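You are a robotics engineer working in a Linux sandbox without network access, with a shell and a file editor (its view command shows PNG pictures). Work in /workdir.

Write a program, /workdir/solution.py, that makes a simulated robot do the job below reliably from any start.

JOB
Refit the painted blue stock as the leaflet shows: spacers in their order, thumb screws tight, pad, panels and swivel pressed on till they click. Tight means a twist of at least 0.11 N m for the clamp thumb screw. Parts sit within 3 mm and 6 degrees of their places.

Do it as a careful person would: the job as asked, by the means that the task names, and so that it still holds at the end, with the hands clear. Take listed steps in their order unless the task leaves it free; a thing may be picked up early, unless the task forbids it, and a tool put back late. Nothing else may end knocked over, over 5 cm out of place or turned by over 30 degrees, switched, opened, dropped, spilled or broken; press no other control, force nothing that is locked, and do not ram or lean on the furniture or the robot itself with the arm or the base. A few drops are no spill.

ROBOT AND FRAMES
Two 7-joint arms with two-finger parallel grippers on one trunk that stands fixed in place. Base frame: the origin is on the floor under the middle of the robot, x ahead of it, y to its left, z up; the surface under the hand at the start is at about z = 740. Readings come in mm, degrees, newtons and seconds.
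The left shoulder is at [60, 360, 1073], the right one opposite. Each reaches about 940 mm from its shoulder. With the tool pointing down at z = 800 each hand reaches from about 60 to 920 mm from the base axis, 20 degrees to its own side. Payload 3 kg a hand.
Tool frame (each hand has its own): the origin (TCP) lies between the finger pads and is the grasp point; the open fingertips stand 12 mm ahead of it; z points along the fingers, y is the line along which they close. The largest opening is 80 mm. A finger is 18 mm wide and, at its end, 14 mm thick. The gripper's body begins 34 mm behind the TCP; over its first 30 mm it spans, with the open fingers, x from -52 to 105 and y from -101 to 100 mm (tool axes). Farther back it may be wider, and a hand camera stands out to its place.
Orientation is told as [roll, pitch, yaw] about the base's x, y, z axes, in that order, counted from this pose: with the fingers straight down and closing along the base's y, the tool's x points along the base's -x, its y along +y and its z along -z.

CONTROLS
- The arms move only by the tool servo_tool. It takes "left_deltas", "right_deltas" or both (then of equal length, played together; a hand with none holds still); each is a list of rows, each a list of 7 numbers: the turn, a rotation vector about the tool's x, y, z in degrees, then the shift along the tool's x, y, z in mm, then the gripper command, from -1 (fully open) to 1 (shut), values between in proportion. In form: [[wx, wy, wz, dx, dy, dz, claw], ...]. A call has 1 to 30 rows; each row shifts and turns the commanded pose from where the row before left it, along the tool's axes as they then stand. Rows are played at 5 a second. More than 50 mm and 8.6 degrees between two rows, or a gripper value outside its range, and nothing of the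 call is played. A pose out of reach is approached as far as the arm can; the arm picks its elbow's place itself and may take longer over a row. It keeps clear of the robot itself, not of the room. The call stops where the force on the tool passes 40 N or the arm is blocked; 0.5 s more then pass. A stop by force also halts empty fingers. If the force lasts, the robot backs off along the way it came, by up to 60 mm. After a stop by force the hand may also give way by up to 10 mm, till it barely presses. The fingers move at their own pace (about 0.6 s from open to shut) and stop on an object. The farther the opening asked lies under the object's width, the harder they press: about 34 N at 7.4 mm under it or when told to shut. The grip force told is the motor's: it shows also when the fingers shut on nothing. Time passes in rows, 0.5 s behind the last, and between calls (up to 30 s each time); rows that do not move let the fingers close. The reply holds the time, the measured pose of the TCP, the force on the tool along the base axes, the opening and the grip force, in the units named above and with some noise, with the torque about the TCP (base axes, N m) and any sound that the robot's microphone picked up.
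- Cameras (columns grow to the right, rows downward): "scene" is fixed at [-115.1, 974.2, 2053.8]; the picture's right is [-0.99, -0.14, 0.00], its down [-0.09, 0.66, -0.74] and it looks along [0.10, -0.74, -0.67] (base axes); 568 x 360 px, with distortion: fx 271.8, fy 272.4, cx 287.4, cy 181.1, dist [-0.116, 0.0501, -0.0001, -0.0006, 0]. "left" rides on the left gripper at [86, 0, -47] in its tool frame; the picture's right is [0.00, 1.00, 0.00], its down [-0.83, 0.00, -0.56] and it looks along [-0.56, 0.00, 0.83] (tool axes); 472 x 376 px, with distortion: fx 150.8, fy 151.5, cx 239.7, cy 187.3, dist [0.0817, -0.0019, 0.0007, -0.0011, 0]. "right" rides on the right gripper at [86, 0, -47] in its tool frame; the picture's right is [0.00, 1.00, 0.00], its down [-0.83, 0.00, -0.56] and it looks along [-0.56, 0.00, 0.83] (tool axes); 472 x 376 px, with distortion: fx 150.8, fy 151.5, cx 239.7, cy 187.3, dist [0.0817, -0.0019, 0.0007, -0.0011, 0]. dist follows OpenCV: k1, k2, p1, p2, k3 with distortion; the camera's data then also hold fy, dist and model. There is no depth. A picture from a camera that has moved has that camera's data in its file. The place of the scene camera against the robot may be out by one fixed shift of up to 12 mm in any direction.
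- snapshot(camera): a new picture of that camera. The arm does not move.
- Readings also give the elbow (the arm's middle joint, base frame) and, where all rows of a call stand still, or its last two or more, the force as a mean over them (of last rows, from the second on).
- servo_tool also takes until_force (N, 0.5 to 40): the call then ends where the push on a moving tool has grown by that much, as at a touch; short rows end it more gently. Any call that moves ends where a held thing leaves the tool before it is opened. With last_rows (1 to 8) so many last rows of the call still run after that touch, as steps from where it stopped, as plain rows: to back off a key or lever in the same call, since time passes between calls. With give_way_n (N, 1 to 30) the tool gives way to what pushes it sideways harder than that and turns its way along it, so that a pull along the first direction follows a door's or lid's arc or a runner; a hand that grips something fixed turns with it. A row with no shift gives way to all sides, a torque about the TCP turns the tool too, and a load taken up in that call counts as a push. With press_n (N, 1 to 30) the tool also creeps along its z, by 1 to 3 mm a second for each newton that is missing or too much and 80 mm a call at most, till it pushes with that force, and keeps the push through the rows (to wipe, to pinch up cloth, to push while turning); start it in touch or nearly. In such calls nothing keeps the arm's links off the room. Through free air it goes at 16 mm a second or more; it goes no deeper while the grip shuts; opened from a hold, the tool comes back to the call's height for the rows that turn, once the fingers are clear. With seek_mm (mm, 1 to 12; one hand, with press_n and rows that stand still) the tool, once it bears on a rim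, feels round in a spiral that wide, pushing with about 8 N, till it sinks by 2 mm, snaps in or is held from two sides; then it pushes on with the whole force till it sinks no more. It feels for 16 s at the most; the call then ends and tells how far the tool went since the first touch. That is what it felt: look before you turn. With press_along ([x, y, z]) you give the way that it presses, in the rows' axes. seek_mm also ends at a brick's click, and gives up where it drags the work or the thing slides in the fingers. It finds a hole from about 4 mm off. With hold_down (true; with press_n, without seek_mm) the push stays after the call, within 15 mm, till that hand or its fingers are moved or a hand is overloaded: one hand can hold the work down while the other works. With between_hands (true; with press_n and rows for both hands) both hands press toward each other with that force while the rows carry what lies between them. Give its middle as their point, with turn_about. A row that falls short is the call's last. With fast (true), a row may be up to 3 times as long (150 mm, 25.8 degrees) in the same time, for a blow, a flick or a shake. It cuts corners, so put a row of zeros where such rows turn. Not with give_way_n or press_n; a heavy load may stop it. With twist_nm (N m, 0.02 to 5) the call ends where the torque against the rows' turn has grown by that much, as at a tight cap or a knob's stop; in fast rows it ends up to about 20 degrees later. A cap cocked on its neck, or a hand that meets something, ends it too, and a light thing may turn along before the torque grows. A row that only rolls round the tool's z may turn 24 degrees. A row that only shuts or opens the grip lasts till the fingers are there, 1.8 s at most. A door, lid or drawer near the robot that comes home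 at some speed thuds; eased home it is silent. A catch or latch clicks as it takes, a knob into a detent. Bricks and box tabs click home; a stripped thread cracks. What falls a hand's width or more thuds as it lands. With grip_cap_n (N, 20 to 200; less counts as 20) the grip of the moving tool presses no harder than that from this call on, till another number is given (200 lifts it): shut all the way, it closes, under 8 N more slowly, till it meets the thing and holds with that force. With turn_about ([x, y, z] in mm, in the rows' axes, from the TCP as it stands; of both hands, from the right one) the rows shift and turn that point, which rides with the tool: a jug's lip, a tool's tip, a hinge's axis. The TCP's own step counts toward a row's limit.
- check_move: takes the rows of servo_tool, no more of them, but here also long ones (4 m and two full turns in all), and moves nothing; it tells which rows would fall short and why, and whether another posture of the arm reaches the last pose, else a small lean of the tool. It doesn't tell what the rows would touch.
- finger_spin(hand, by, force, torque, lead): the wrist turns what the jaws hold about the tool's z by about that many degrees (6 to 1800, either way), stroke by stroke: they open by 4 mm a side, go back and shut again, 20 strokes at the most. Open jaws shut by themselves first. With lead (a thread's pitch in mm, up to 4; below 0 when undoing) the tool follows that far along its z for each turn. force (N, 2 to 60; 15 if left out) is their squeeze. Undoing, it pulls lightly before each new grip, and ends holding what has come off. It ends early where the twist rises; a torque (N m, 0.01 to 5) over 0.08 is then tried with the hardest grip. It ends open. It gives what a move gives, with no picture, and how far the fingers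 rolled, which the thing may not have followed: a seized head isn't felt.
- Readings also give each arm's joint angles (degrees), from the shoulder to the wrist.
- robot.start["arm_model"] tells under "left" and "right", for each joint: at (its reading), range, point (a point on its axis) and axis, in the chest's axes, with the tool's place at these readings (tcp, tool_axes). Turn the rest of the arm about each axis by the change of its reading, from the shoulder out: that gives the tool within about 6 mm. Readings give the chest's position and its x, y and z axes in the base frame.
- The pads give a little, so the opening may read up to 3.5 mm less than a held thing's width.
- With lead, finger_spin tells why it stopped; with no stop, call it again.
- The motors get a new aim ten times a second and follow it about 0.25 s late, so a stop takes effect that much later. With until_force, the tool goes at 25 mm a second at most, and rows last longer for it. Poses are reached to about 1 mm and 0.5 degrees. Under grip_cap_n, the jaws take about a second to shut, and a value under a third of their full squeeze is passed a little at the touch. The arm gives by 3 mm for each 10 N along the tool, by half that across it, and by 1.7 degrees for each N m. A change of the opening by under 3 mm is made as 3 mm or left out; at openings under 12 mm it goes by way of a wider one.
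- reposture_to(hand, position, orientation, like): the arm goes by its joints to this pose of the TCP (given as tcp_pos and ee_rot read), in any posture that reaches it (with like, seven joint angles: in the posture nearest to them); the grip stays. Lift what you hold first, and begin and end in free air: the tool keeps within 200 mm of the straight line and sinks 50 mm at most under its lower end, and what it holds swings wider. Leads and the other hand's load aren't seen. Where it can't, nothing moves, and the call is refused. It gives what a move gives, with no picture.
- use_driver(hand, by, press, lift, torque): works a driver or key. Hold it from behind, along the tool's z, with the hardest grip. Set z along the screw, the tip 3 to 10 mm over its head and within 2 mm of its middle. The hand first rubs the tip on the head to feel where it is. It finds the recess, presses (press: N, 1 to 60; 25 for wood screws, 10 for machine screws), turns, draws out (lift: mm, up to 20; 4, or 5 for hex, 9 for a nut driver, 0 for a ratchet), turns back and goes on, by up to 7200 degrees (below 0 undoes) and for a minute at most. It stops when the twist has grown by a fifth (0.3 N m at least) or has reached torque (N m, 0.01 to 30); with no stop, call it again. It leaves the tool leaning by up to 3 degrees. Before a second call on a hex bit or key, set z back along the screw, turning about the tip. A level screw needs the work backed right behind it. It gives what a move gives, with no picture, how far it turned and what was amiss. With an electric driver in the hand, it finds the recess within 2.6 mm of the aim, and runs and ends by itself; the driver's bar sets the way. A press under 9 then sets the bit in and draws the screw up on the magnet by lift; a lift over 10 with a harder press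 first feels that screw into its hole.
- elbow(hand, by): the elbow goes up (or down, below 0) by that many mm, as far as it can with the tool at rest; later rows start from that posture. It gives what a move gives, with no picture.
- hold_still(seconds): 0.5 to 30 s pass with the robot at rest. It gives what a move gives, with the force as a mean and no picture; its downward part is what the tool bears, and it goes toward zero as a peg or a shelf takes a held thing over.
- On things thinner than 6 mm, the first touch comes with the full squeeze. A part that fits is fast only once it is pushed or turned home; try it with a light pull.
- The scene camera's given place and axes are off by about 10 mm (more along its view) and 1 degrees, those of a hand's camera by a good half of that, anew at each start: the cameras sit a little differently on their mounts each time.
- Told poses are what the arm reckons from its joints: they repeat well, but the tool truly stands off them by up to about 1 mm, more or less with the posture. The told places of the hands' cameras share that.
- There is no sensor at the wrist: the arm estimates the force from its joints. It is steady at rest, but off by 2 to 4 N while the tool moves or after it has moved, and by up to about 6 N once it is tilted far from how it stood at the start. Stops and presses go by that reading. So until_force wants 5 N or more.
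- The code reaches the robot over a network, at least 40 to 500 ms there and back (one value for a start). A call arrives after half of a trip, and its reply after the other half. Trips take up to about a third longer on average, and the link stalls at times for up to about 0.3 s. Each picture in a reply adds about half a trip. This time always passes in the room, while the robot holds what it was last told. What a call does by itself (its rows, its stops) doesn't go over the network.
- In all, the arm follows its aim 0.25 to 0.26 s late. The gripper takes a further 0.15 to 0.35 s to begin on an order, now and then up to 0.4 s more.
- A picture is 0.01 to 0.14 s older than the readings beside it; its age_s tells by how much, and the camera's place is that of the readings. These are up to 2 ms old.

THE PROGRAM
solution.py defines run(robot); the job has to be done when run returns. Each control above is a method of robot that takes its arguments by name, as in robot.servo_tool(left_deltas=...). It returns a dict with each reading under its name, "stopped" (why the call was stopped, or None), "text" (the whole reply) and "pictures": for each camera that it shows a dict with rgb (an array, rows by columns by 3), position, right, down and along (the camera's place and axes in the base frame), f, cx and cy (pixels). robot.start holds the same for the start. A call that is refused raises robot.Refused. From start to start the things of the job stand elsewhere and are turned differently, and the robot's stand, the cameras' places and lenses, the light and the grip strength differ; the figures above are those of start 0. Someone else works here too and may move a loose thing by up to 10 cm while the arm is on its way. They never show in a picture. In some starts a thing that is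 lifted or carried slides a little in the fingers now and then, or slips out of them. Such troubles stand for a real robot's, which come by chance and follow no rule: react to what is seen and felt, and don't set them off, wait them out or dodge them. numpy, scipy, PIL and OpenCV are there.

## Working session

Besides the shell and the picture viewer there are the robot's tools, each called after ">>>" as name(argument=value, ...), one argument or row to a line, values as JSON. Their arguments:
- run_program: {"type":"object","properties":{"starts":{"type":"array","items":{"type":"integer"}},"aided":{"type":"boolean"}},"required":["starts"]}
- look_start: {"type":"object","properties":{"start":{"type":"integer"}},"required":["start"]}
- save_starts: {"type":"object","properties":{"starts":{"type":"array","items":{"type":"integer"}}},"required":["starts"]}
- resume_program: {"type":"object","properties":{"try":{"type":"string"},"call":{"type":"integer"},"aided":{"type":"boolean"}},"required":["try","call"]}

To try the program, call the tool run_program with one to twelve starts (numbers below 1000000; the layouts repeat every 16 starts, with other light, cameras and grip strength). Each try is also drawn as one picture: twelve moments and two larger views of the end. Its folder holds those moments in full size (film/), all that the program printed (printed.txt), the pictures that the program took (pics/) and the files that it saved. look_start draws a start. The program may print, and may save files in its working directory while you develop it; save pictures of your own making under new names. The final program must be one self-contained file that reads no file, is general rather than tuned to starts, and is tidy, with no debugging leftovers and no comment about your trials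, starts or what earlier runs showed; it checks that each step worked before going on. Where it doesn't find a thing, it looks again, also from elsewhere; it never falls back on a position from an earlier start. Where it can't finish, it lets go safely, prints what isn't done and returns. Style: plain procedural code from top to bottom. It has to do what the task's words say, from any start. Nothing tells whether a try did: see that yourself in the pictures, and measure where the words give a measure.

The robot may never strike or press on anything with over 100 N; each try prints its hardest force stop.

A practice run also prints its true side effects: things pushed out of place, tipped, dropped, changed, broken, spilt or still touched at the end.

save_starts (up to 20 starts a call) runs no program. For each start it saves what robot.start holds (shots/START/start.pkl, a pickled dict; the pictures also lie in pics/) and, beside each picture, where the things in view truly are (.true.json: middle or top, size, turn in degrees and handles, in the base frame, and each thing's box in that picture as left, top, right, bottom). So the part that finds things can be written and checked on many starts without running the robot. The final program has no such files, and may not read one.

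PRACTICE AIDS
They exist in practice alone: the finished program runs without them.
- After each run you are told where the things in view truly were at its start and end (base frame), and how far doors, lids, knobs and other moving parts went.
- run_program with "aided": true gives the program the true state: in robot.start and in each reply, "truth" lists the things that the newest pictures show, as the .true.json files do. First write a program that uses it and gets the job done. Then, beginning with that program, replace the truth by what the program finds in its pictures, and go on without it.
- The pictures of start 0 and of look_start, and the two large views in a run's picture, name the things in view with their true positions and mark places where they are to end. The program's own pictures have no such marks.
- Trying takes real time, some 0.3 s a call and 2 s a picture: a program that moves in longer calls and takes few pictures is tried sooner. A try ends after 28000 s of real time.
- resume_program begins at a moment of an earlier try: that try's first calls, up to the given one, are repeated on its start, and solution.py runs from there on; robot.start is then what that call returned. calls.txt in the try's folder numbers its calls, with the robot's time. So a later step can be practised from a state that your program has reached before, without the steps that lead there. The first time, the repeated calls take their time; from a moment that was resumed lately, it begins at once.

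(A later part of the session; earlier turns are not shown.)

```bash
cd /workdir && cat src/d_shapes* src/e_scene*
```

```text
# ---------------------------------------------------------------- shapes
# A part's axes are those of the stock once the part is seated. Its "tint" is the least of some mixes of
# red, green, blue and a constant, the colours taken against the board's beige; in it the part is bright.
# A grip is a closing axis, a place for the TCP, the width there and a cost.

def box(x, y, z):
    return np.array([(a, b, c) for a in x for b in y for c in z], float)


def skin(x, y, z, spacing):
    """Points on the faces of a box."""
    grids = [np.linspace(low, high, math.ceil((high - low) / spacing) + 1) for low, high in (x, y, z)]
    points = box(*grids)
    return points[(np.isin(points[:, 0], x) | np.isin(points[:, 1], y) | np.isin(points[:, 2], z))]


def slab(length, width, radius, layers):
    """Convex body over a rounded rectangle; layers are pairs of height and inset."""
    arc = np.radians(np.linspace(0, 90, 5))
    return np.vstack([np.c_[sx * (length / 2 - radius + (radius - inset) * np.cos(arc)),
                            sy * (width / 2 - radius + (radius - inset) * np.sin(arc)), np.full(5, z)]
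                      for z, inset in layers for sx in (-1, 1) for sy in (-1, 1)])


def rod(start, end, radius):
    start, end = vec(*start), vec(*end)
    way = unit(end - start)
    across = unit(np.cross(way, X if abs(way[0]) < 0.7 else Y))
    ring = [radius * turn(way * angle) @ across for angle in range(0, 360, 24)]
    return np.vstack([start + ring, end + ring])


def prism(corners, low, high):
    return np.array([(x, y, z) for x, y in corners for z in (low, high)], float)


def shape_of(pieces, tint, contrast=0.15, unseen=(), **more):
    points = np.vstack([*pieces, *unseen])
    return dict(pieces=pieces, tint=tint, contrast=contrast, points=points,
                hull=skin(*zip(points.min(0), points.max(0)), 9), **more)


TABLE, BOARD, AXIS, TOP = 740.0, 752.0, 785.0, 804.0
COOL = ((-1.05, 0.0, 0.85, 0.0),)
DARK = ((-1.05, 0.0, 0.42, 0.21), (0.9, 0.0, -0.7, 0.03))
STEEL = ((-1.05, 0.0, 0.85, 0.0), (0.9, 0.0, -0.7, 0.1))
ON_EDGE = turn(90 * X)

OUTLINE = np.array([
    (68.4, -166.7), (-64.9, -166.9), (-64.8, -142.2), (-45.1, -138.8), (-45.1, -10.5), (-61.6, -6.9), (-60.3, 30.3),
    (-56.1, 33.7), (-25.2, 29.6), (-7.4, 40.7), (-4.9, 48.9), (-6.4, 64.9), (-12.5, 70.9), (-46.4, 85.1),
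    (-67.3, 114.5), (-68.5, 166.6), (-36.2, 166.4), (-33.3, 137.7), (-6.3, 123.5), (56.1, 128.0), (61.7, 123.4),
    (59.1, 68.7), (47.5, 41.8)])
BUTT, COMB, ROD_TIPS, ROD_MIDDLE = -167.5, -45.7, -205.0, 1.8
STOCK = shape_of(
    [prism(OUTLINE[list(corners)], -19, 19) for corners in
     ((0, 1, 2, 3), (0, 3, 4, 8, 9, 22), (4, 5, 6, 7, 8), (9, 10, 11, 12, 18, 19, 20, 21, 22), (12, 13, 14, 17, 18),
      (14, 15, 16, 17))] + [rod((ROD_MIDDLE + x, BUTT, 0), (ROD_MIDDLE + x, ROD_TIPS, 0), 3) for x in (-37.5, 37.5)],
    COOL, 0.25, outline=np.c_[OUTLINE, np.full(len(OUTLINE), 18.5)])


def plate(width, layers, tint, contrast, colour, seat, home):
    grips = [(Y, (x, 0, 20), width - 0.8, abs(x) / 3) for x in (0, -20, 20)]
    return shape_of([slab(134, 38.5, 15, layers) @ ON_EDGE], tint, contrast, kind="plate", colour=colour, grips=grips,
                    angles=(0, 0), spins=[], seat=(ROD_MIDDLE, seat, 0), clear=-25 * Y, thickness=width,
                    home=(9, home, 771.5))


def thumb_screw(y):
    pieces = [slab(25.6, 25.6, 12.8, ((-5.8, 0), (3.8, 0), (5.8, 2))),
              rod((0, 0, -6), (0, 0, -14), 6.2), rod((0, 0, -14), (0, 0, -30.8), 2.7)]
    by_rim = [(turn(yaw * Z) @ Y, (0, 0, 0), 25.5, min(abs(yaw), 20) / 4) for yaw in (0, 8, -8, 16, -16, 60, -60)]
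    by_faces = [(Z, (0, 0, 0), 11, 0), (turn(-23 * Y) @ Z, (1.5, 0, -3.6), 11, 1)]
    return shape_of(pieces, DARK, kind="screw", colour="dark", angles=(-8, 53), seat=(-25.7, y, 35.7), clear=5.5 * Z,
                    grips=by_rim + by_faces, spins=[turn(yaw * Z) for yaw in range(30, 360, 30)], rest=turn(-67 * Y))


SPACER = ((-3.8, 0), (3.8, 0))
SPACERS = ("white spacer", "grey spacer", "orange spacer")
SCREWS = ("first thumb screw", "second thumb screw")
PARTS = {
    SPACERS[0]: plate(8, SPACER, ((-0.4, 0.0, 0.9, 0.0),), 0.15, "white", BUTT - 4, -407),
    SPACERS[1]: plate(8, SPACER, COOL, 0.1, "grey", BUTT - 12, -302),
    SPACERS[2]: plate(8, SPACER, ((1.05, -0.96, -0.25, 0.0),), 0.15, "orange", BUTT - 20, -354.5),
    "recoil pad": plate(25.5, ((-12.6, 3), (-8.6, 0), (12.6, 0)), DARK, 0.15, "dark", BUTT - 37, -460.5),
    "cheek rest": shape_of(
        [np.vstack([box((x,), (-59.5, 59.5), (-z, z)) for x, z in ((16, 17.7), (0, 17.7), (-12.3, 11.5), (-14.5, 2))]),
         rod((16, -39, 0), (63.3, -39, 0), 3.9), rod((16, 39, 0), (63.3, 39, 0), 3.9)],
        COOL, unseen=[box((0, 16), (-59, 59), (-19, 19))], kind="cheek", colour="blue", angles=(0, 0),
        grips=[(X, (0.75, y, 4), 30.6, abs(y) / 3) for y in (0, -15, 15)],
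        spins=[], seat=(COMB - 16, -74.5, 0), clear=-35 * X),
    SCREWS[0]: thumb_screw(-35.5),
    SCREWS[1]: thumb_screw(-113.5),
    "rubber panel": shape_of(
        [slab(58, 38, 12, ((0, 3), (3, 0), (9, 0), (12.2, 3)))], DARK, unseen=[box((-20, 20), (-3, 3), (-8,))],
        kind="panel", colour="dark", thickness=12, angles=(-30, 30),
        grips=[(X, (0, y, 12), 56.5, abs(y) / 2) for y in (0, -8, 8)] + [(Y, (x, 0, 12), 37, 3 + abs(x) / 4) for x in (0, -13, 13)],
        spins=[turn(180 * Z)], seat=(24.0, 98.4, 19), clear=3.5 * Z),
    "carbon panel": shape_of(
        [slab(32, 110, 7.5, ((3.5, 0), (7.8, 0), (9.2, 1.5)))], DARK,
        unseen=[box((-3, 3), (-38, 38), (-8,)), box((-16, 16), (-55, 55), (0,))], kind="panel", colour="dark",
        thickness=9, angles=(-23, 23), grips=[(X, (0, y, 11.5), 31, abs(y) / 6) for y in (0, -15, 15, -30, 30)],
        spins=[turn(180 * Z)], seat=(24.3, -47.5, 19), clear=3.5 * Z),
    "swivel": shape_of(
        [rod((0, 0, 5), (0, 0, 7.2), 7), rod((0, -14.5, 25), (0, 14.5, 25), 1.9)], STEEL, 0.1,
        unseen=[rod((0, 0, -15.5), (0, 0, 5), 5), box((-2, 2), (-19, 19), (12, 22))], kind="swivel", colour="grey",
        angles=(0, 0), grips=[(turn(facet * Z) @ X, (0, 0, 8.5), 12.8, 0) for facet in (11.25, -11.25)],
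        spins=[turn(180 * Z)], seat=(32.3, -144.4, 25.5), clear=0 * Z, home=(-157, 202.5, 779.5))}

WORK_BOARD = box((-200, 108), (-502, 356), (TABLE, BOARD))
FIXTURES = [box((-172, -142), (182, 337), (BOARD, 772)), box((-72, -21), (266, 288), (BOARD, 764)),
            box((43, 64), (227, 328), (BOARD, 764)), box((-111, -99), (-393, -291), (BOARD, 764))]
FIXTURES += [box((-36, 54), (y - 13, y + 13), (BOARD, 764)) for y in (-302, -354.5, -407)]
PEGS = [rod((x, y, BOARD), (x, y, 788), 7.5)
        for x, y in ((-70, 14), (-77, 152), (-53, 174), (34, 133), (70, 97), (73, -140))]
NEIGHBOUR = [box((14, 330), (376, 700), (TABLE, 753)), box((60, 330), (425, 700), (TABLE, 800)),
             box((200, 330), (385, 700), (TABLE, 920))]
LEAFLET = [box((8 * i, 260), (-222, 222), (TABLE, TABLE + 11 * i + 6)) for i in range(25)]

GRIPPER_ROW = 335
CAMERA, SIGHT = vec(86, 0, -47), vec(-0.562, 0, 0.827)
FINGER = np.vstack([skin((-9, 9), (0, 14), (-3, 12.5), 4.7), skin((-10, 10), (0, 21), (-15, -9), 7),
                    skin((-13, 13), (0, 33), (-35, -25), 9)])
HAND_BODY = np.vstack([skin((-31, 31), (-101, 101), (-70, -34), 10), skin((-54, -25), (-17, 17), (-80, -45), 10),
                       skin((31, 108), (-18, 18), (-83, -33), 10), skin((-45, 45), (-90, 50), (-230, -110), 25)])


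def finger_pieces(jaws):
    """The fingers as the hand's camera sees them."""
    tip = box((-9, 9), (0, 14), (-12, 12.5))
    link = np.vstack([box((-10, 10), (0, 17), (-8,)), box((-16, 16), (0, 45), (-35,))])
    return [(piece + Y * jaws / 2) * vec(1, side, 1) for piece in (tip, link) for side in (-1, 1)]


def hand_points(*openings):
    fingers = np.vstack([FINGER + Y * jaws / 2 for jaws in openings])
    return np.vstack([fingers, fingers * vec(1, -1, 1), HAND_BODY])


# ---------------------------------------------------------------- finding things in pictures

CORNER, EXTENT = vec(-330, -660), vec(780, 1280)
TABLE_FRONT, TABLE_END = -240.0, -578.0
GOOD = 0.2


def bench(p, R=np.eye(3)):
    """Pose in the base frame of a pose in the bench frame."""
    return chain(S["bench"], (np.asarray(p, float), R))


def on_bench(points):
    return at(inverse(S["bench"]), points)


def seat(name):
    return chain(S["stock"], (vec(*PARTS[name]["seat"]), np.eye(3)))


def grid(height, cell):
    """Points of a level grid over the bench; its rows run along y."""
    rows, columns = np.indices((EXTENT[::-1] / cell).astype(int))
    return np.dstack([CORNER[0] + cell * columns, CORNER[1] + cell * rows, np.full(rows.shape, height)])


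def floor_under(p):
    x, y, _ = on_bench(p)
    low, high = WORK_BOARD.min(0), WORK_BOARD.max(0)
    return BOARD if low[0] < x < high[0] and low[1] < y < high[1] else TABLE


def likeness(view, colour):
    """How much each pixel looks like this colour, from 0 to 1."""
    if colour not in view["maps"]:
        red, green, blue = np.moveaxis(view["rgb"] / S["white"][view["camera"]], -1, 0)
        warmth = (red - blue) / (red + blue + 0.1)
        ramps = {"blue": [(-warmth - 0.15) / 0.15],
                 "dark": [(0.9 - red) / 0.2, (0.01 - warmth) / 0.06, (warmth + 0.4) / 0.1],
                 "grey": [(0.0 - warmth) / 0.06, (warmth + 0.4) / 0.1, (1.3 - red) / 0.2],
                 "white": [(blue - 0.9) / 0.2, (0.01 - warmth) / 0.04, (warmth + 0.3) / 0.1],
                 "paper": [(0.11 - warmth) / 0.08],
                 "orange": [((red - green) / (red + green + 0.1) - 0.17) / 0.08]}[colour]
        view["maps"][colour] = np.prod(np.clip(ramps, 0, 1), axis=0).astype(np.float32)
    return view["maps"][colour]


def laid_out(view, colour, plane, mask):
    """A colour's likeness on the points of a plane, and where the picture shows them."""
    uv = project(view, plane)
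    seen = sample(mask, uv, 1) == 0
    return sample(likeness(view, colour), uv) * seen, seen


def match(image, pieces, turns, cell):
    """For each cell, the best agreement of the image with the pieces' footprint, and the index of its turn."""
    size = int((np.linalg.norm(np.vstack(pieces), axis=1).max() + 16) / cell)
    scores = []
    for R in turns:
        inside = np.zeros((2 * size + 1, 2 * size + 1), np.uint8)
        for piece in pieces:
            hull = cv2.convexHull(((piece @ R.T)[:, :2] / cell + size).astype(np.float32))
            cv2.fillConvexPoly(inside, np.round(hull * 8).astype(np.int32), 1, shift=3)
        distance = cv2.distanceTransform(1 - inside, cv2.DIST_L2, 3) * cell
        ring = (distance > 6) & (distance < 15)
        kernel = (inside / inside.sum() - 0.8 * ring / ring.sum()).astype(np.float32)
        scores.append(cv2.filter2D(image.astype(np.float32), -1, kernel, borderType=cv2.BORDER_CONSTANT))
    return np.max(scores, 0), np.argmax(scores, 0)


def spot_stock(views):
    """Rough pose of the stock from pictures of the whole table, and how well it matched."""
    plane = grid(TOP - 8, 4.0) + 560 * X
    turns = [turn(yaw * Z) for yaw in range(-30, 31, 5)]
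    best = (None, 0.0)
    for view in views:
        score, which = match(laid_out(view, "blue", plane, covered(view))[0], STOCK["pieces"][:-2], turns, 4.0)
        cell = np.unravel_index(score.argmax(), score.shape)
        if score[cell] > best[1]:
            best = (vec(*plane[cell][:2], AXIS), turns[which[cell]]), score[cell]
    return best


def board_colour(views):
    strip = at(S["bench"], box(np.arange(-195, -85, 5), np.arange(-490, 350, 5), (BOARD,)))
    colours = []
    for view in views:
        uv = project(view, strip)
        colours.append(sample(view["rgb"], uv)[0][sample(covered(view), uv, 1)[0] == 0])
    return np.median(np.vstack(colours), axis=0)


def spot_leaflet(views):
    """Pose of the middle of the leaning leaflet's foot, and how well it matched."""
    plane = grid(TABLE, 4.0)
    paper, seen = np.sum([laid_out(view, "paper", at(S["bench"], plane), covered(view, standing()))
                          for view in views], axis=0)
    turns = [turn(yaw * Z) for yaw in np.arange(-27, 27.1, 1.5)]
    score, which = match(paper / np.maximum(seen, 1) * (plane[..., 0] > 116), [box((-4, 20), (-210, 210), (0,))], turns, 4.0)
    score *= (plane[..., 0] < 280) & (abs(plane[..., 1] + 50) < 220)
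    cell = np.unravel_index(score.argmax(), score.shape)
    return bench(vec(plane[cell][0] - 12, plane[cell][1], 0), turns[which[cell]]), score[cell]


def on_stock(name, pose):
    """Whether a part in this pose is on its way into its seat, or in it."""
    x, y, z = at(inverse(seat(name)), pose[0])
    return {"plate": abs(x) < 6 and -36 < y < 4 and abs(z) < 4, "cheek": -42 < x < 4 and abs(y) < 5 and abs(z) < 8,
            }.get(PARTS[name]["kind"], math.hypot(x, y) < 4 and -4 < z < 9)


def standing(*left_out):
    """The stock, its pegs and all parts that lie somewhere, as (shape, pose) pairs."""
    parts = [(PARTS[name], pose) for name, pose in S["poses"].items() if name not in left_out]
    return [(STOCK, S["stock"]), (dict(pieces=PEGS), S["bench"]), *parts]


def masks_for(name, pose, views):
    """What hides a part or could be taken for it. The stock does neither to a part that sits on its top."""
    things = standing(name)[int(pose[0][2] > TOP - 4):]
    return [covered(view, things) for view in views]


def resting_turns(name):
    """Ways in which a part may lie: the turns to match from above, and the tilts to try with each."""
    kind = PARTS[name]["kind"]
    if kind == "screw":
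        return [np.eye(3)], [turn(yaw * Z) @ turn(80 * Y) for yaw in range(0, 360, 40)]
    tilts = {"cheek": [(0, 0, 0), (0, 0, 180)],
             "panel": [(0, 0, 0), (20, 0, 0), (-20, 0, 0), (0, 20, 0), (0, -20, 0)]}.get(kind, [(0, 0, 0)])
    return [turn(yaw * Z) for yaw in range(-84, 90, 12)], [turn(vec(*tilt)) for tilt in tilts]


def candidates(name, views, count):
    """Likely poses of a part, from matching its footprint with each picture laid onto the bench."""
    shape, turns = PARTS[name], resting_turns(name)[0]
    plane = grid(765.0, 3.0)
    x, y = plane[..., 0], plane[..., 1]
    leaflet = at(inverse(S["leaflet"]), at(S["bench"], plane))
    bare = (x > TABLE_FRONT) & (y > TABLE_END) & (y < 480) & ((y < 415) | (x < 50)) & (x < 260)
    bare &= (leaflet[..., 0] < 0) | (abs(leaflet[..., 1]) > 215)
    found = []
    for view in views:
        camera = on_bench(eye(view)[0])
        steep = np.linalg.norm(plane - camera, axis=2) < 1.5 * (camera[2] - 765) + 30
        image = laid_out(view, shape["colour"], at(S["bench"], plane), covered(view, standing(name)))[0] * bare
        score, which = match(image, shape["pieces"][:1], turns, 3.0)
        for cell in map(tuple, np.argwhere((score > 0.3) & (score == cv2.dilate(score, np.ones((11, 11), np.uint8))) & steep)):
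            ray = plane[cell] - camera
            height = floor_under(at(S["bench"], plane[cell])) + (19 if shape["kind"] in ("cheek", "plate") else 12)
            found.append((score[cell], bench(camera + ray * (height - camera[2]) / ray[2], turns[which[cell]])))
    poses = []
    for _, pose in sorted(found, key=lambda entry: -entry[0]):
        if all(np.linalg.norm(pose[0] - known[0]) > 18 for known in poses):
            poses.append(pose)
    return poses[:count]


def agreement(shape, pose, views, masks):
    """Share of the silhouette that has the part's colour, less what spills over round it; None if it is hidden."""
    inside, around = [], []
    for view, hidden in zip(views, masks):
        body = paint(view, np.zeros_like(hidden), shape["pieces"][:1], pose)
        whole = paint(view, body.copy(), shape["pieces"][1:], pose)
        ring = cv2.dilate(whole, np.ones((9, 9), np.uint8)) > cv2.dilate(whole, np.ones((5, 5), np.uint8))
        inside.append(likeness(view, shape["colour"])[(hidden == 0) & (body > 0)])
        around.append(likeness(view, shape["colour"])[(hidden == 0) & ring])
    inside, around = np.concatenate(inside), np.concatenate(around)
    return inside.mean() - 0.7 * around.mean() if min(len(inside), len(around)) > 30 else None


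def supported(name, pose):
    """Whether a part could rest in this pose: neither sunk into the bench nor hanging in the air."""
    if on_stock(name, pose):
        return True
    points = at(pose, PARTS[name]["points"])
    sunk = max(floor_under(p) - p[2] for p in points[np.argsort(points[:, 2])[:8]])
    return sunk < 6 and clearance(widened(height_map(name), 4), pose, PARTS[name]["hull"]) < 5


def best_fit(name, guesses, views):
    """Fits a part from each guess. Returns the best pose and its score."""
    shape = PARTS[name]
    near = sorted(views, key=lambda view: np.linalg.norm(eye(view)[0] - guesses[0][0]))[:3]
    masks = masks_for(name, guesses[0], near)
    play = vec(6, 6, 5, 15, 15, 15) if shape["kind"] in ("screw", "panel") else vec(6, 6, 3, 1.5, 4, 8)
    play[3] = 0.3 if shape["kind"] == "plate" else play[3]
    rough = sorted((fit(shape, guess, near, masks, play, (7, 5, 4, 2.5)) for guess in guesses), key=lambda r: -r[1])
    fine = [fit(shape, pose, near, masks, play, (3, 2, 1.5)) for pose, _ in rough[:3]]
    return max(((pose, support * (agreement(shape, pose, near, masks) or 0) * (1 if supported(name, pose) else 0.5))
                for pose, support in fine), key=lambda result: result[1])


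def recognise(name, views, count=4):
    """The best pose for a part anywhere in these pictures, and its score."""
    tilts = resting_turns(name)[1]
    results = [best_fit(name, [(p, R @ tilt) for tilt in tilts], views) for p, R in candidates(name, views, count)]
    return max(results, key=lambda result: result[1], default=(None, 0.0))
```

```bash
cd /workdir && cat src/f_plan*
```

```text
# ---------------------------------------------------------------- keeping clear

CELL = 2.0
LOOSE_TOP = 791.0
WRIST_RANGE = (-195.0, 100.0)
REACH, STEEPEST = 800.0, 54.0
BUTT_ZONE = box((-200, 125), (-268, -160), (BOARD,))
COMB_ZONE = box((-240, -40), (-150, 0), (BOARD,))


def enter(heights, piece):
    """Raises a height map to the top of a convex piece given in the bench frame."""
    hull = cv2.convexHull(((piece[:, :2] - CORNER) / CELL).astype(np.float32))
    layer = cv2.fillConvexPoly(np.zeros_like(heights), np.round(hull * 8).astype(np.int32), piece[:, 2].max(), shift=3)
    np.maximum(heights, layer, out=heights)


def height_map(*left_out):
    heights = np.full((EXTENT[::-1] / CELL).astype(int), TABLE, np.float32)
    fixed = [(dict(pieces=[WORK_BOARD, *FIXTURES, *NEIGHBOUR]), S["bench"]), (dict(pieces=LEAFLET), S["leaflet"])]
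    for shape, pose in fixed + standing(*left_out):
        for piece in shape["pieces"]:
            enter(heights, on_bench(at(pose, piece)))
    return heights


def widened(heights, margin):
    size = 2 * round(margin / CELL) + 1
    return cv2.dilate(heights, cv2.getStructuringElement(cv2.MORPH_ELLIPSE, (size, size)))


def margin_maps(*left_out):
    """Height maps from roomy to tight, each with the cost of needing it."""
    heights = height_map(*left_out)
    return [(widened(heights, 8), 0.0), (widened(heights, 4), 3.0), (heights, 10.0)]


def under(heights, pose, points):
    """The map's values under points that ride on a pose, and the points' own heights."""
    local = at(chain(inverse(S["bench"]), pose), points)
    cells = np.clip(np.round((local[:, :2] - CORNER) / CELL), 0, EXTENT / CELL - 1).astype(int)
    return heights[cells[:, 1], cells[:, 0]], local[:, 2]


def clearance(heights, pose, points):
    below, own = under(heights, pose, points)
    return (own - below).min()


def from_shoulder(hand, pose):
    return at(pose, vec(0, 0, -215)) - vec(60, 360 * SIDE[hand], 1073)


def wrist_angle(hand, pose, yaw):
    """Rough reading of the last joint for a pose whose yaw is counted without wrapping."""
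    return SIDE[hand] * (yaw - heading(from_shoulder(hand, pose)))


def unwrapped_yaw(hand, pose, near=np.mean(WRIST_RANGE)):
    yaw = lean_and_yaw(pose[1])[1]
    return min((yaw - 360, yaw, yaw + 360), key=lambda y: abs(wrist_angle(hand, pose, y) - near))


def strain(hand, pose):
    """Cost of a tool pose for the arm: infinite where it is likely out of reach."""
    lean = math.degrees(math.acos(np.clip(-pose[1][2, 2], -1, 1)))
    reach = np.linalg.norm(from_shoulder(hand, pose))
    if lean > STEEPEST or reach > REACH:
        return math.inf
    wrist = wrist_angle(hand, pose, unwrapped_yaw(hand, pose))
    spare = min(wrist - WRIST_RANGE[0], WRIST_RANGE[1] - wrist)
    return lean / 12 + max(0, reach - 760) / 10 + max(0, 60 - spare) / 15 if spare > 0 else math.inf


def awkwardness(maps, hand, pose, points):
    """Cost of a tool pose among the things on the bench: infinite where the hand does not fit."""
    cost = strain(hand, pose)
    if cost == math.inf or clearance(maps[-1][0], pose, points) < 0.7:
        return math.inf
    return cost + next(extra for heights, extra in maps if clearance(heights, pose, points) >= 0.7)


def route(hand, start, yaw, end):
    """Poses from start, whose unwrapped yaw is given, to end, with the wrist turning its free way."""
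    turned = unwrapped_yaw(hand, end) - yaw
    leans = lean_and_yaw(start[1])[0], lean_and_yaw(end[1])[0]
    count = max(1, math.ceil(abs(turned) / 40))
    return [(start[0] + share * (end[0] - start[0]),
             upright(yaw + share * turned, *(leans[0] + share * (leans[1] - leans[0]))[:2]))
            for share in np.arange(count + 1) / count]


def present_yaw(hand):
    return unwrapped_yaw(hand, S["command"][hand], S["reply"][hand + "_joint angles"][6])


def free_height(hand, poses, jaws):
    """Height of the TCP at which the hand and its load pass over everything along these poses."""
    heights = np.maximum(widened(height_map(), 14), LOOSE_TOP)
    points = hand_points(jaws, S["jaws"][hand])
    if hand in S["held"]:
        name, held = S["held"][hand][:2]
        points = np.vstack([points, at(held, PARTS[name]["hull"])])
    between = list(poses)
    for a, b in zip(poses, poses[1:]):
        count = math.ceil(np.linalg.norm(b[0] - a[0]) / 20) + 3
        between += [(a[0] + (b[0] - a[0]) * i / count, turn(angle_of(b[1] @ a[1].T) * i / count) @ a[1]) for i in range(count)]
    return max(pose[0][2] + 12 - clearance(heights, pose, points) for pose in between)


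def raised(pose, height):
    return vec(*pose[0][:2], max(pose[0][2], height)), pose[1]


def reachable(hand, poses):
    """Asks the robot whether the arm can visit these poses in turn, coming from above."""
    path, yaw = [S["command"][hand]], present_yaw(hand)
    for pose in poses:
        path += route(hand, raised(path[-1], 860), yaw, raised(pose, 860)) + [pose]
        yaw = unwrapped_yaw(hand, pose)
    rows = [r for a, b in zip(path, path[1:]) for r in rows_between(hand, a, b, 300.0, 60.0)]
    return S["robot"].check_move(**{hand + "_deltas": rows[:30]})["text"].startswith("every row")


def travel(hand, p, R, jaws=None):
    """Goes through the free air over the bench to a pose, or to the lowest safe place above it."""
    end = (np.asarray(p, float), R)
    jaws = S["jaws"][hand] if jaws is None else jaws
    pace = 25.0 if hand in S["held"] else 45.0
    across = route(hand, S["command"][hand], present_yaw(hand), end)
    height = free_height(hand, across, jaws)
    across, end = [raised(pose, height) for pose in across], raised(end, free_height(hand, [end], jaws))
    stopped = across[0][0][2] > tool(hand)[0][2] + 2 and move(hand, across[0][0], S["command"][hand][1], step=pace)
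    stopped = stopped or move(hand, across[-1][0], R, jaws, pace, via=across[1:-1])
    if not stopped and np.linalg.norm(tool(hand)[0] - end[0]) > 2:
        stopped = move(hand, *end, step=pace)
    if stopped:
        check_grip(hand)
        raise Trouble("the %s arm was stopped on its way" % hand)
    if np.linalg.norm(tool(hand)[0] - end[0]) > 4 or np.linalg.norm(angle_of(R.T @ tool(hand)[1])) > 3:
        raise Trouble("the %s arm does not reach" % hand)


def lower(hand, p, R, jaws=None):
    """Travels to above a pose and sinks to it, ready to stop at a touch."""
    travel(hand, p, R, jaws)
    if settle(hand, p, R, guard=9, step=5):
        raise Trouble("the %s hand met something on its way down" % hand)


def park(hand):
    if abs(tool(hand)[0][1] - 500 * SIDE[hand]) > 5 or tool(hand)[0][2] < 980:
        travel(hand, vec(450, 500 * SIDE[hand], 1000), upright())


# ---------------------------------------------------------------- choosing grips

def twins(name, pose):
    """The poses in which a symmetric part looks the same."""
    return [pose] + [(pose[0], pose[1] @ spin) for spin in PARTS[name]["spins"]]


def grasps(name):
    """Ways to hold a part: the tool's pose in the part's axes, the hand's points, a cost, and whether it suits the seat."""
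    shape = PARTS[name]
    if "grasps" not in shape:
        shape["grasps"] = []
        screw = shape["kind"] == "screw"
        cants = (0, -7, 7, -14, 14) if shape["kind"] == "panel" else (0,)
        angles = np.arange(-180, 180, 7.5) if screw else np.arange(-45, 46, 7.5)
        spares = (19, 12) if shape["kind"] in ("plate", "cheek") else (14, 8)
        for (across, centre, width, cost), spare in itertools.product(shape["grips"], spares):
            points, by_faces = hand_points(width + spare, width), across[2] > 0.5
            down, backs = (np.cross(across, Y), (19.5,)) if by_faces else (-Z, (-2, 0, 2, 4, 6))
            for side, angle, cant, back in itertools.product((1, -1), angles, cants, backs):
                y = side * across
                z = turn(-angle * y) @ down
                R = np.c_[np.cross(y, z), y, z] @ turn(cant * X)
                pose = (centre - back * R[:, 2], R)
                shallow = back + width / 2 * math.sin(math.radians(abs(cant)))
                risk = 0 if screw else abs(angle) / 6 + 3 * max(0, shallow - 4)
                if (screw or shallow <= 6) and at(inverse(pose), shape["points"])[:, 2].min() > -31:
                    shape["grasps"].append(dict(
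                        pose=pose, width=width, jaws=width + spare, points=points, cant=cant,
                        cost=cost + abs(back) + abs(cant) / 2 + risk + 1.5 * (spares[0] - spare),
                        final=shape["angles"][0] <= angle <= shape["angles"][1] and abs(cant) < 10 and not by_faces))
    return shape["grasps"]


def ranked(maps, hand, pose, choices, extra=lambda grasp: 0.0):
    """The grasps that can be taken on a part in this pose, as (cost, grasp), the cheapest first."""
    costs = []
    for grasp in choices:
        tool_pose = chain(pose, grasp["pose"])
        if abs(tool_pose[1][2, 1]) < 0.5 and tool_pose[1][2, 2] < -0.5:
            cost = grasp["cost"] + awkwardness(maps, hand, tool_pose, grasp["points"])
            costs.append((cost + extra(grasp) if cost < math.inf else cost, grasp))
    return sorted((entry for entry in costs if entry[0] < math.inf), key=lambda entry: entry[0])


def deliveries(maps, hand, name, grip_pose, points):
    """For a part held thus, the tool poses that put it into its seat, as (cost, pose), the cheapest first."""
    costs = []
    for p, R in twins(name, seat(name)):
        tool_pose = chain((p, R), grip_pose)
        letting_go = tool_pose[0] + S["stock"][1] @ PARTS[name]["clear"], tool_pose[1]
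        costs.append((awkwardness(maps, hand, letting_go, points), tool_pose))
    return sorted((entry for entry in costs if entry[0] < math.inf), key=lambda entry: entry[0])


def final_grasps(maps, hand, name):
    """The grasps with which a part can be put into its seat, each with the best tool pose there."""
    found = [(grasp, deliveries(maps, hand, name, grasp["pose"], grasp["points"])) for grasp in grasps(name) if grasp["final"]]
    return [dict(grasp, cost=grasp["cost"] + ways[0][0], delivery=ways[0][1]) for grasp, ways in found if ways]


def direct_grasp(hand, name):
    maps, pose = margin_maps(name), S["poses"][name]
    for cost, grasp in ranked(maps, hand, pose, final_grasps(maps, hand, name))[:12]:
        if reachable(hand, [chain(pose, grasp["pose"]), grasp["delivery"]]):
            return grasp
    return None


def free_floor(heights, name):
    """For each cell, how far it is from anything but bare board outside the zones where the hands have yet to work."""
    taken = heights.copy()
    for zone in zones_to_keep(name):
        enter(taken, zone + Z)
    return cv2.distanceTransform((taken == BOARD).astype(np.uint8), cv2.DIST_L2, 3) * CELL


def zones_to_keep(name):
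    butt = [BUTT_ZONE] if "recoil pad" not in S["done"] else []
    return butt + ([COMB_ZONE] if name != "cheek rest" and SCREWS[1] not in S["done"] else [])


def relocation(hand, name, away):
    """A grasp and a free place on the board from which the part can be taken straight to its seat."""
    shape, pose = PARTS[name], S["poses"][name]
    maps = margin_maps(name)
    first = [dict(grasp, cost=cost) for cost, grasp in ranked(maps, hand, pose, grasps(name))[:60]]
    second, floor = final_grasps(maps, hand, name), free_floor(maps[-1][0], name)
    rest = shape.get("rest", np.eye(3))
    height = BOARD - (shape["points"] @ rest.T)[:, 2].min()
    places = []
    for x, y, yaw in itertools.product(range(-180, 100, 20), range(-480, 350, 25), range(0, 360, 45)):
        place = bench(vec(x, y, height), turn(yaw * Z) @ rest)
        distance = np.linalg.norm(place[0] - pose[0])
        if distance >= away and under(floor, place, shape["hull"])[0].min() > 8:
            places.append(((distance + np.linalg.norm(place[0] - seat(name)[0])) / 80, place))
    plans = []
    for cost, place in sorted(places, key=lambda entry: entry[0])[:300 if first else 0]:
        onward = ranked(maps, hand, place, second)
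        for there, grasp in ranked(maps, hand, place, first)[:1] if onward else ():
            plans.append((cost + there + onward[0][0], grasp, place))
        if len(plans) >= 40:
            break
    for _, grasp, place in sorted(plans, key=lambda plan: plan[0])[:12]:
        if reachable(hand, [chain(pose, grasp["pose"]), chain(place, grasp["pose"])]):
            return grasp, place
    return None


def on_its_lugs(name):
    """The pose of a panel that has tipped onto a long edge once it is level again; of any other part, its pose."""
    p, R = S["poses"][name]
    foot = p - 8 * R[:, 2]
    if name != "carbon panel" or abs(R[2, 0]) < 0.25 or foot[2] > floor_under(foot) + 3:
        return p, R
    return vec(foot[0], foot[1], floor_under(foot) + 8), turn(heading(R[:, 0]) * Z)


def cheapest_stroke(hand, plans):
    """Of (cost, tool pose, shift, the part's pose afterwards), the cheapest that the arm can do, without its cost."""
    for _, pose, by, after in sorted((plan for plan in plans if plan[0] < math.inf), key=lambda plan: plan[0])[:12]:
        if reachable(hand, [pose, (pose[0] + by, pose[1])]):
            return pose, by, after
    return None


def levelling_stroke(hand, name):
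    """A slanting stroke of the shut fingertips that presses a tipped panel's raised edge down."""
    maps, level, normal = margin_maps(name), on_its_lugs(name), S["poses"][name][1][:, 2]
    if normal @ level[1][:, 2] > 0.99 or not ranked(maps, hand, level, grasps(name)):
        return None
    uphill = -unit(normal * vec(1, 1, 0))
    end, by = level[0] + 6 * uphill + 20.2 * Z, 18 * uphill - 10 * Z
    turns = [upright(heading(uphill) + yaw) for yaw in range(0, 360, 90)]
    return cheapest_stroke(hand, [(awkwardness(maps, hand, (end, R), hand_points(0)), (end - by, R), by, level) for R in turns])


def pushing_stroke(hand, name):
    """A level stroke of the shut fingertips that pushes a part to where the fingers can get at it."""
    shape, (p, R), level = PARTS[name], S["poses"][name], on_its_lugs(name)
    maps, plans = margin_maps(name), []
    allowed = np.maximum(*under(maps[1][0], (p, R), shape["hull"]))
    for angle in range(0, 360, 15):
        for length in range(10, 260, 10):
            by = S["bench"][1] @ turn(angle * Z) @ X * length
            x, y, _ = on_bench(p + by)
            if (under(maps[-1][0], (p + by, R), shape["hull"])[0] > allowed).any() or min(x - TABLE_FRONT, y - TABLE_END) < 40:
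                break
            onward = length % 30 == 0 and ranked(maps[:2], hand, (level[0] + by, level[1]), grasps(name)[::3])
            if onward:
                stroke = by + 10 * unit(by)
                plans += [(cost + onward[0][0] / 4 + length / 15, pose, stroke, (p + by, R))
                          for cost, pose in pushers(maps, hand, at((p, R), shape["pieces"][0]), stroke)]
                break
    return cheapest_stroke(hand, plans)


def pushers(maps, hand, body, by):
    """Tool poses in which the shut fingertips stand behind a body and fit all along a shift, as (cost, pose)."""
    way, points, middle, found = unit(by), hand_points(0), body.mean(0), []
    behind = middle + (((body - middle) @ way).min() - 5) * way
    for yaw, roll, pitch, aside in itertools.product(range(0, 360, 90), (0, 12, -12), (0, 7, -7, -16), (0, 6, -6)):
        R = upright(heading(way) + yaw, roll, pitch)
        tips = points[points[:, 2] > 0] @ R.T
        p = behind + aside * np.cross(way, Z) - (tips @ way).max() * way - 10 * R[:, 2]
        path = [p + share * by for share in np.linspace(0, 1, 8)]
        rise = 1.5 - min(clearance(maps[-1][0], (place, R), points) for place in path)
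        if p[2] + rise + tips[:, 2].min() < min(middle[2], body[:, 2].max() - 4):
            cost = max(awkwardness(maps, hand, (place + rise * Z, R), points) for place in path)
            found.append((cost + abs(aside) / 2, (p + rise * Z, R)))
    return found
```

```bash
cd /workdir && cat src/g_look* src/h_handle*
```

```text
# ---------------------------------------------------------------- looking

STOCK_SIGHTS = ((0, 0, 0, 210), (60, 0, 0, 210), (0, 0, -25, 200), (0, -25, 0, 170), (-60, 0, 15, 190),
                (-120, 0, 0, 210), (-180, 0, -45, 210))
STATIONS = {"left": ((-130, 80, 15), (20, 130, 0), (20, 330, 0), (-130, 310, 15)),
            "right": ((-130, -140, 15), (20, -300, 0), (-130, -400, 15))}
CLOSE_PLACES = ((-15, 55, 125), (-70, 0, 125), (-15, -55, 125))
BIG_FIRST = ("cheek rest", "recoil pad", *SPACERS, "carbon panel", "rubber panel", *SCREWS, "swivel")


def camera_pose(hand, place, R):
    """Tool pose with the camera at this place, or as much higher as is safe."""
    pose = (place - R @ CAMERA, R)
    return raised(pose, free_height(hand, [pose], 80))


def look(hand, pose):
    """A list with the picture from this tool pose; it is empty where the arm does not reach."""
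    if strain(hand, pose) == math.inf or not reachable(hand, [pose]):
        return []
    travel(hand, *pose, 80)
    shift(hand, 0.0, rest=1)
    return [snap(hand)]


def close_views(hand, centre):
    """Pictures of a point from three sides, with the hand turned the way that lets it come nearest."""
    def cost(poses):
        return sum(min(strain(hand, pose), 60) + (pose[0][2] - centre[2]) / 4 for pose in poses)

    choices = [[camera_pose(hand, centre + turn(yaw * Z) @ place, upright(yaw, 0, pitch)) for place in CLOSE_PLACES]
               for yaw, pitch in ((0, 0), (0, -12), (50, 0), (-50, 0), (95, 0), (-95, 0))]
    poses = min(choices, key=cost)
    nearest_first = sorted((poses, poses[::-1]), key=lambda order: np.linalg.norm(order[0][0] - tool(hand)[0]))[0]
    views = [view for pose in nearest_first for view in look(hand, pose)]
    if len(views) < 2:
        raise Trouble("the %s hand cannot get a close look" % hand)
    return views


def place_bench(stock):
    S["stock"] = stock
    S["bench"] = stock[0] * vec(1, 1, 0), turn(heading(stock[1][:, 0]) * Z)
    S["leaflet"], S["leaflet score"] = bench(vec(125, -50, 0)), 0.3


def find_stock():
    start = S["robot"].start["pictures"]
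    views = [view_of(start[hand], hand, tool=tool(hand), jaws=opening(hand)) for hand in HANDS if hand in start]
    for hand, y in (("left", 150), ("right", -150), ("left", 350), ("right", -350), (None, None)):
        pose, score = spot_stock(views)
        if score > 0.5:
            return place_bench(pose)
        if hand:
            move(other(hand), vec(450, -500 * SIDE[hand], 1100), upright())
            move(hand, vec(520, y, 1100), upright(), rest=1)
            views = [snap(hand)]
    raise Trouble("the stock is nowhere to be seen")


def calibrate(hand):
    """Finds how the hand's camera sits on its mount, and the stock with it, from all round the stock."""
    park(other(hand))
    for attempt in range(3):
        target = at(S["stock"], vec(0, -52 + (40 - 15 * attempt) * SIDE[hand], 19))
        turns = [(upright(SIDE[hand] * yaw, SIDE[hand] * roll, pitch), far) for yaw, roll, pitch, far in STOCK_SIGHTS]
        views = [view for R, far in turns for view in look(hand, camera_pose(hand, target - far * R @ SIGHT, R))]
        S["mount"][hand], S["white"][hand] = np.zeros(6), board_colour(views)
        rough = spot_stock(views[:1])[0] or S["stock"]
        pose, support = fit(STOCK, rough, views, [covered(view) for view in views], vec(5, 5, 2, 0.5, 0.5, 2),
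                            (10, 8, 6, 4, 2.5, 1.5, 1.5, 1.5), mount_play=5)
        if support > 0.6:
            return place_bench(pose)
    raise Trouble("the %s camera could not be checked against the stock" % hand)


def loose():
    return [name for name in BIG_FIRST if name in S["poses"] and name not in S["done"]]


def forget_missing(views, names):
    """Forgets the places of parts that these pictures show to be gone. Returns whether there were any."""
    gone = []
    for name in names:
        pose = S["poses"][name]
        near = [view for view in views if np.linalg.norm(eye(view)[0] - pose[0]) < 1.5 * (eye(view)[0] - pose[0])[2]]
        share = agreement(PARTS[name], pose, near, masks_for(name, pose, near)) if near else None
        if share is not None and share < 0.08:
            gone.append(name)
    for name in gone:
        del S["poses"][name]
    return bool(gone)


def survey():
    """Looks over the whole bench for the leaflet and for the parts that are not where they were."""
    views, S["stale"] = [], False
    for hand in sorted(HANDS, key=lambda hand: abs(tool(hand)[0][1])):
        park(other(hand))
        for x, y, pitch in STATIONS[hand]:
            views += look(hand, camera_pose(hand, bench(vec(x, y, 985))[0], upright(0, 0, pitch)))
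    leaflet, score = spot_leaflet(views)
    if score > S["leaflet score"]:
        S["leaflet"], S["leaflet score"] = leaflet, score
    forget_missing(views, [name for name in loose() if name != "swivel"])
    for name in BIG_FIRST:
        if name not in S["poses"]:
            pose, score = recognise(name, views)
            if score > GOOD / 2:
                S["poses"][name] = pose


def refit_stock(views):
    """Updates the stock's pose; the parts on it ride along."""
    masks = [covered(view, standing()[1:]) for view in views]
    pose, support = fit(STOCK, S["stock"], views, masks, vec(3, 3, 1, 0.3, 0.3, 2), (7, 5, 3, 2, 1.5, 1.5))
    if support < 0.5:
        raise Trouble("the stock is not where it was")
    for name, part in S["poses"].items():
        if on_stock(name, part):
            S["poses"][name] = chain(pose, chain(inverse(S["stock"]), part))
    S["stock"] = pose


def look_at_seat(hand, name):
    views = close_views(hand, at(S["stock"], vec(0, np.clip(PARTS[name]["seat"][1], -150, 60), 25)))
    refit_stock(views)
    if forget_missing(views, [name for name in loose() if PARTS[name]["kind"] not in ("swivel", "plate")]):
        raise Trouble("a part has been moved")
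    return views


def measure(name, views):
    """Refines a part's pose from close pictures. Returns whether it was there."""
    known = S["poses"][name]
    guesses = [known]
    if not on_stock(name, known) and PARTS[name]["kind"] in ("screw", "panel", "cheek"):
        level = turn((heading(known[1][:, 0]) if PARTS[name]["kind"] != "screw" else 0) * Z)
        guesses += [(known[0], level @ tilt) for tilt in resting_turns(name)[1]]
    pose, score = best_fit(name, guesses, views)
    if score < GOOD:
        del S["poses"][name]
        return False
    if PARTS[name]["kind"] == "screw" and abs(pose[1][2, 2]) < 0.9:
        across = unit(np.cross(pose[1][:, 2], Z))
        pose = pose[0], np.c_[np.cross(across, pose[1][:, 2]), across, pose[1][:, 2]]
    S["poses"][name] = pose
    return True


def locate(hand, name):
    """Measures a part from close by, following it where it lies a little way off."""
    for _ in range(3):
        expected = S["poses"][name][0]
        try:
            views = close_views(hand, expected)
        except Trouble:
            del S["poses"][name]
            raise
        if not measure(name, views):
            pose, score = recognise(name, views)
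            if score < GOOD / 2:
                break
            S["poses"][name] = pose
        elif np.linalg.norm(S["poses"][name][0] - expected) < 25:
            return
    S["poses"].pop(name, None)
    raise Trouble("the %s is not where it was" % name)


def look_in_hand(hand):
    """Refines the pose of the held part between the fingers, where it may have slid."""
    check_grip(hand)
    name, held = S["held"][hand][:2]
    if PARTS[name]["kind"] == "plate":
        return
    view = snap(hand)
    view.update(told=chain(inverse(view["tool"]), view["told"]), tool=(np.zeros(3), np.eye(3)))
    roll = 5 if PARTS[name]["kind"] == "panel" else 0.7
    fits = [fit(PARTS[name], (held[0] + slide * Z, held[1]), [view], [covered(view)], vec(0.6, 0.5, 2.5, roll, 2.5, 1),
                (4, 2.5, 1.5, 1.5)) for slide in (0, 3.5, 7)]
    pose, support = max(fits, key=lambda result: result[1] - 0.01 * np.linalg.norm(result[0][0] - held[0]))
    if support > 0.35:
        S["held"][hand][1] = pose


# ---------------------------------------------------------------- handling parts

def hand_for(name):
    """The hand that reaches both the part and its seat the more easily."""
    if PARTS[name]["kind"] == "plate":
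        return "right"
    places = [(S["poses"][name][0] + 20 * Z, DOWN), (seat(name)[0] + 20 * Z, DOWN)]
    return min(HANDS, key=lambda hand: max(np.linalg.norm(from_shoulder(hand, place)) for place in places)
               - 60 * (hand == ("right" if name == "cheek rest" else "left")))


def pick(hand, name, grasp):
    p, R = chain(S["poses"][name], grasp["pose"])
    travel(hand, p, R, grasp["jaws"])
    if name != "swivel" and forget_missing([snap(hand)], [name]):
        raise Trouble("the %s has been moved" % name)
    if settle(hand, p, R, guard=9, step=5) and tool(hand)[0][2] > p[2] + 2:
        raise Trouble("the fingers met something beside the %s" % name)
    width = grip(hand, 0)
    if abs(width - grasp["width"]) > 3.5:
        grip(hand, grasp["jaws"])
        raise Trouble("the %s was not gripped well" % name)
    S["held"][hand] = [name, inverse(grasp["pose"]), width, S["poses"].pop(name)]
    if shift(hand, 12 * Z, step=4):
        check_grip(hand)
        raise Trouble("the %s did not come up" % name)


def holding_pose(hand, pose):
    """Where the tool has to be for the held part to be in this pose."""
    return chain(pose, inverse(S["held"][hand][1]))


def let_go(hand, spread=12.0, aside=0 * Z):
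    name, held, width = S["held"].pop(hand)[:3]
    S["poses"][name] = chain(tool(hand), held)
    S["jaws"][hand] = width + spread
    shift(hand, 0.0, rest=4)
    if aside.any():
        shift(hand, aside)
    shift(hand, 25 * Z, step=8)


def touch_down(hand, pose):
    """Brings the held part down until it bears on what it is to lie on in this pose."""
    travel(hand, *holding_pose(hand, pose))
    look_in_hand(hand)
    p, R = holding_pose(hand, pose)
    if settle(hand, p + 15 * Z, R, guard=9, step=5):
        check_grip(hand)
        raise Trouble("something is in the way of the %s" % S["held"][hand][0])
    feel(hand, -21 * Z)
    check_grip(hand)


def rearrange(hand, name, away=0.0):
    """Carries a part to a free place from which it can go straight to its seat, or else nudges it so that it can
    be gripped. Returns whether either could be done."""
    plan = relocation(hand, name, away)
    if plan:
        carry(hand, name, *plan)
        return True
    plan = levelling_stroke(hand, name) or pushing_stroke(hand, name)
    if plan:
        nudge(hand, name, *plan)
    return bool(plan)


def nudge(hand, name, start, by, after):
    lower(hand, *start, 0)
    short = np.linalg.norm(by) - feel(hand, by, 7, 4)
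    S["poses"][name] = after[0] - short * unit(by) * vec(1, 1, 0), after[1]
    shift(hand, -4 * unit(by) if by[2] == 0 else 4 * Z, step=2)
    shift(hand, 30 * Z, step=10)


def set_aside(name, away=0.0):
    hand = hand_for(name)
    park(other(hand))
    locate(hand, name)
    if not rearrange(hand, name, away):
        raise Trouble("there is no way to move the %s" % name)


def carry(hand, name, grasp, place):
    pick(hand, name, grasp)
    touch_down(hand, place)
    let_go(hand)


def clear_zone(zone, name):
    low, high = zone.min(0)[:2], zone.max(0)[:2]
    for stray in loose()[::-1] * 2:
        pose = S["poses"][stray]
        points = on_bench(at(pose, PARTS[stray]["hull"]))[:, :2]
        if stray != name and not on_stock(stray, pose) and ((points > low) & (points < high)).all(1).any():
            set_aside(stray)


def fetch(hand, name):
    """Takes up a part in a grip that suits its seat; where there is none, it or its neighbour is moved first."""
    for _ in range(6):
        locate(hand, name)
        grasp = direct_grasp(hand, name)
        if grasp:
            return pick(hand, name, grasp)
        if not rearrange(hand, name):
            strays = [(np.linalg.norm(S["poses"][stray][0] - S["poses"][name][0]), stray)
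                      for stray in loose() if stray != name and "home" not in PARTS[stray]]
            distance, stray = min(strays, default=(math.inf, None))
            if distance > 140:
                break
            set_aside(stray, 120.0)
            park(other(hand))
    raise Trouble("the %s cannot be gripped for its seat" % name)


def withdraw():
    """After a mishap: lays back what is still held and takes the hands up."""
    for hand in HANDS:
        take_pose_as_aim(hand)
        if hand in S["held"] and abs(opening(hand) - S["held"][hand][2]) > 3:
            name, held, _, origin = S["held"].pop(hand)
            p, R = chain(tool(hand), held)
            S["poses"][name] = origin if np.linalg.norm((p - origin[0])[:2]) < 30 else (vec(p[0], p[1], origin[0][2]), R)
        if hand in S["held"]:
            try:
                touch_down(hand, S["held"][hand][3])
            except Trouble:
                feel(hand, -70 * Z, step=3)
            let_go(hand)
        shift(hand, max(0.0, 865 - tool(hand)[0][2]) * Z, step=10)
```

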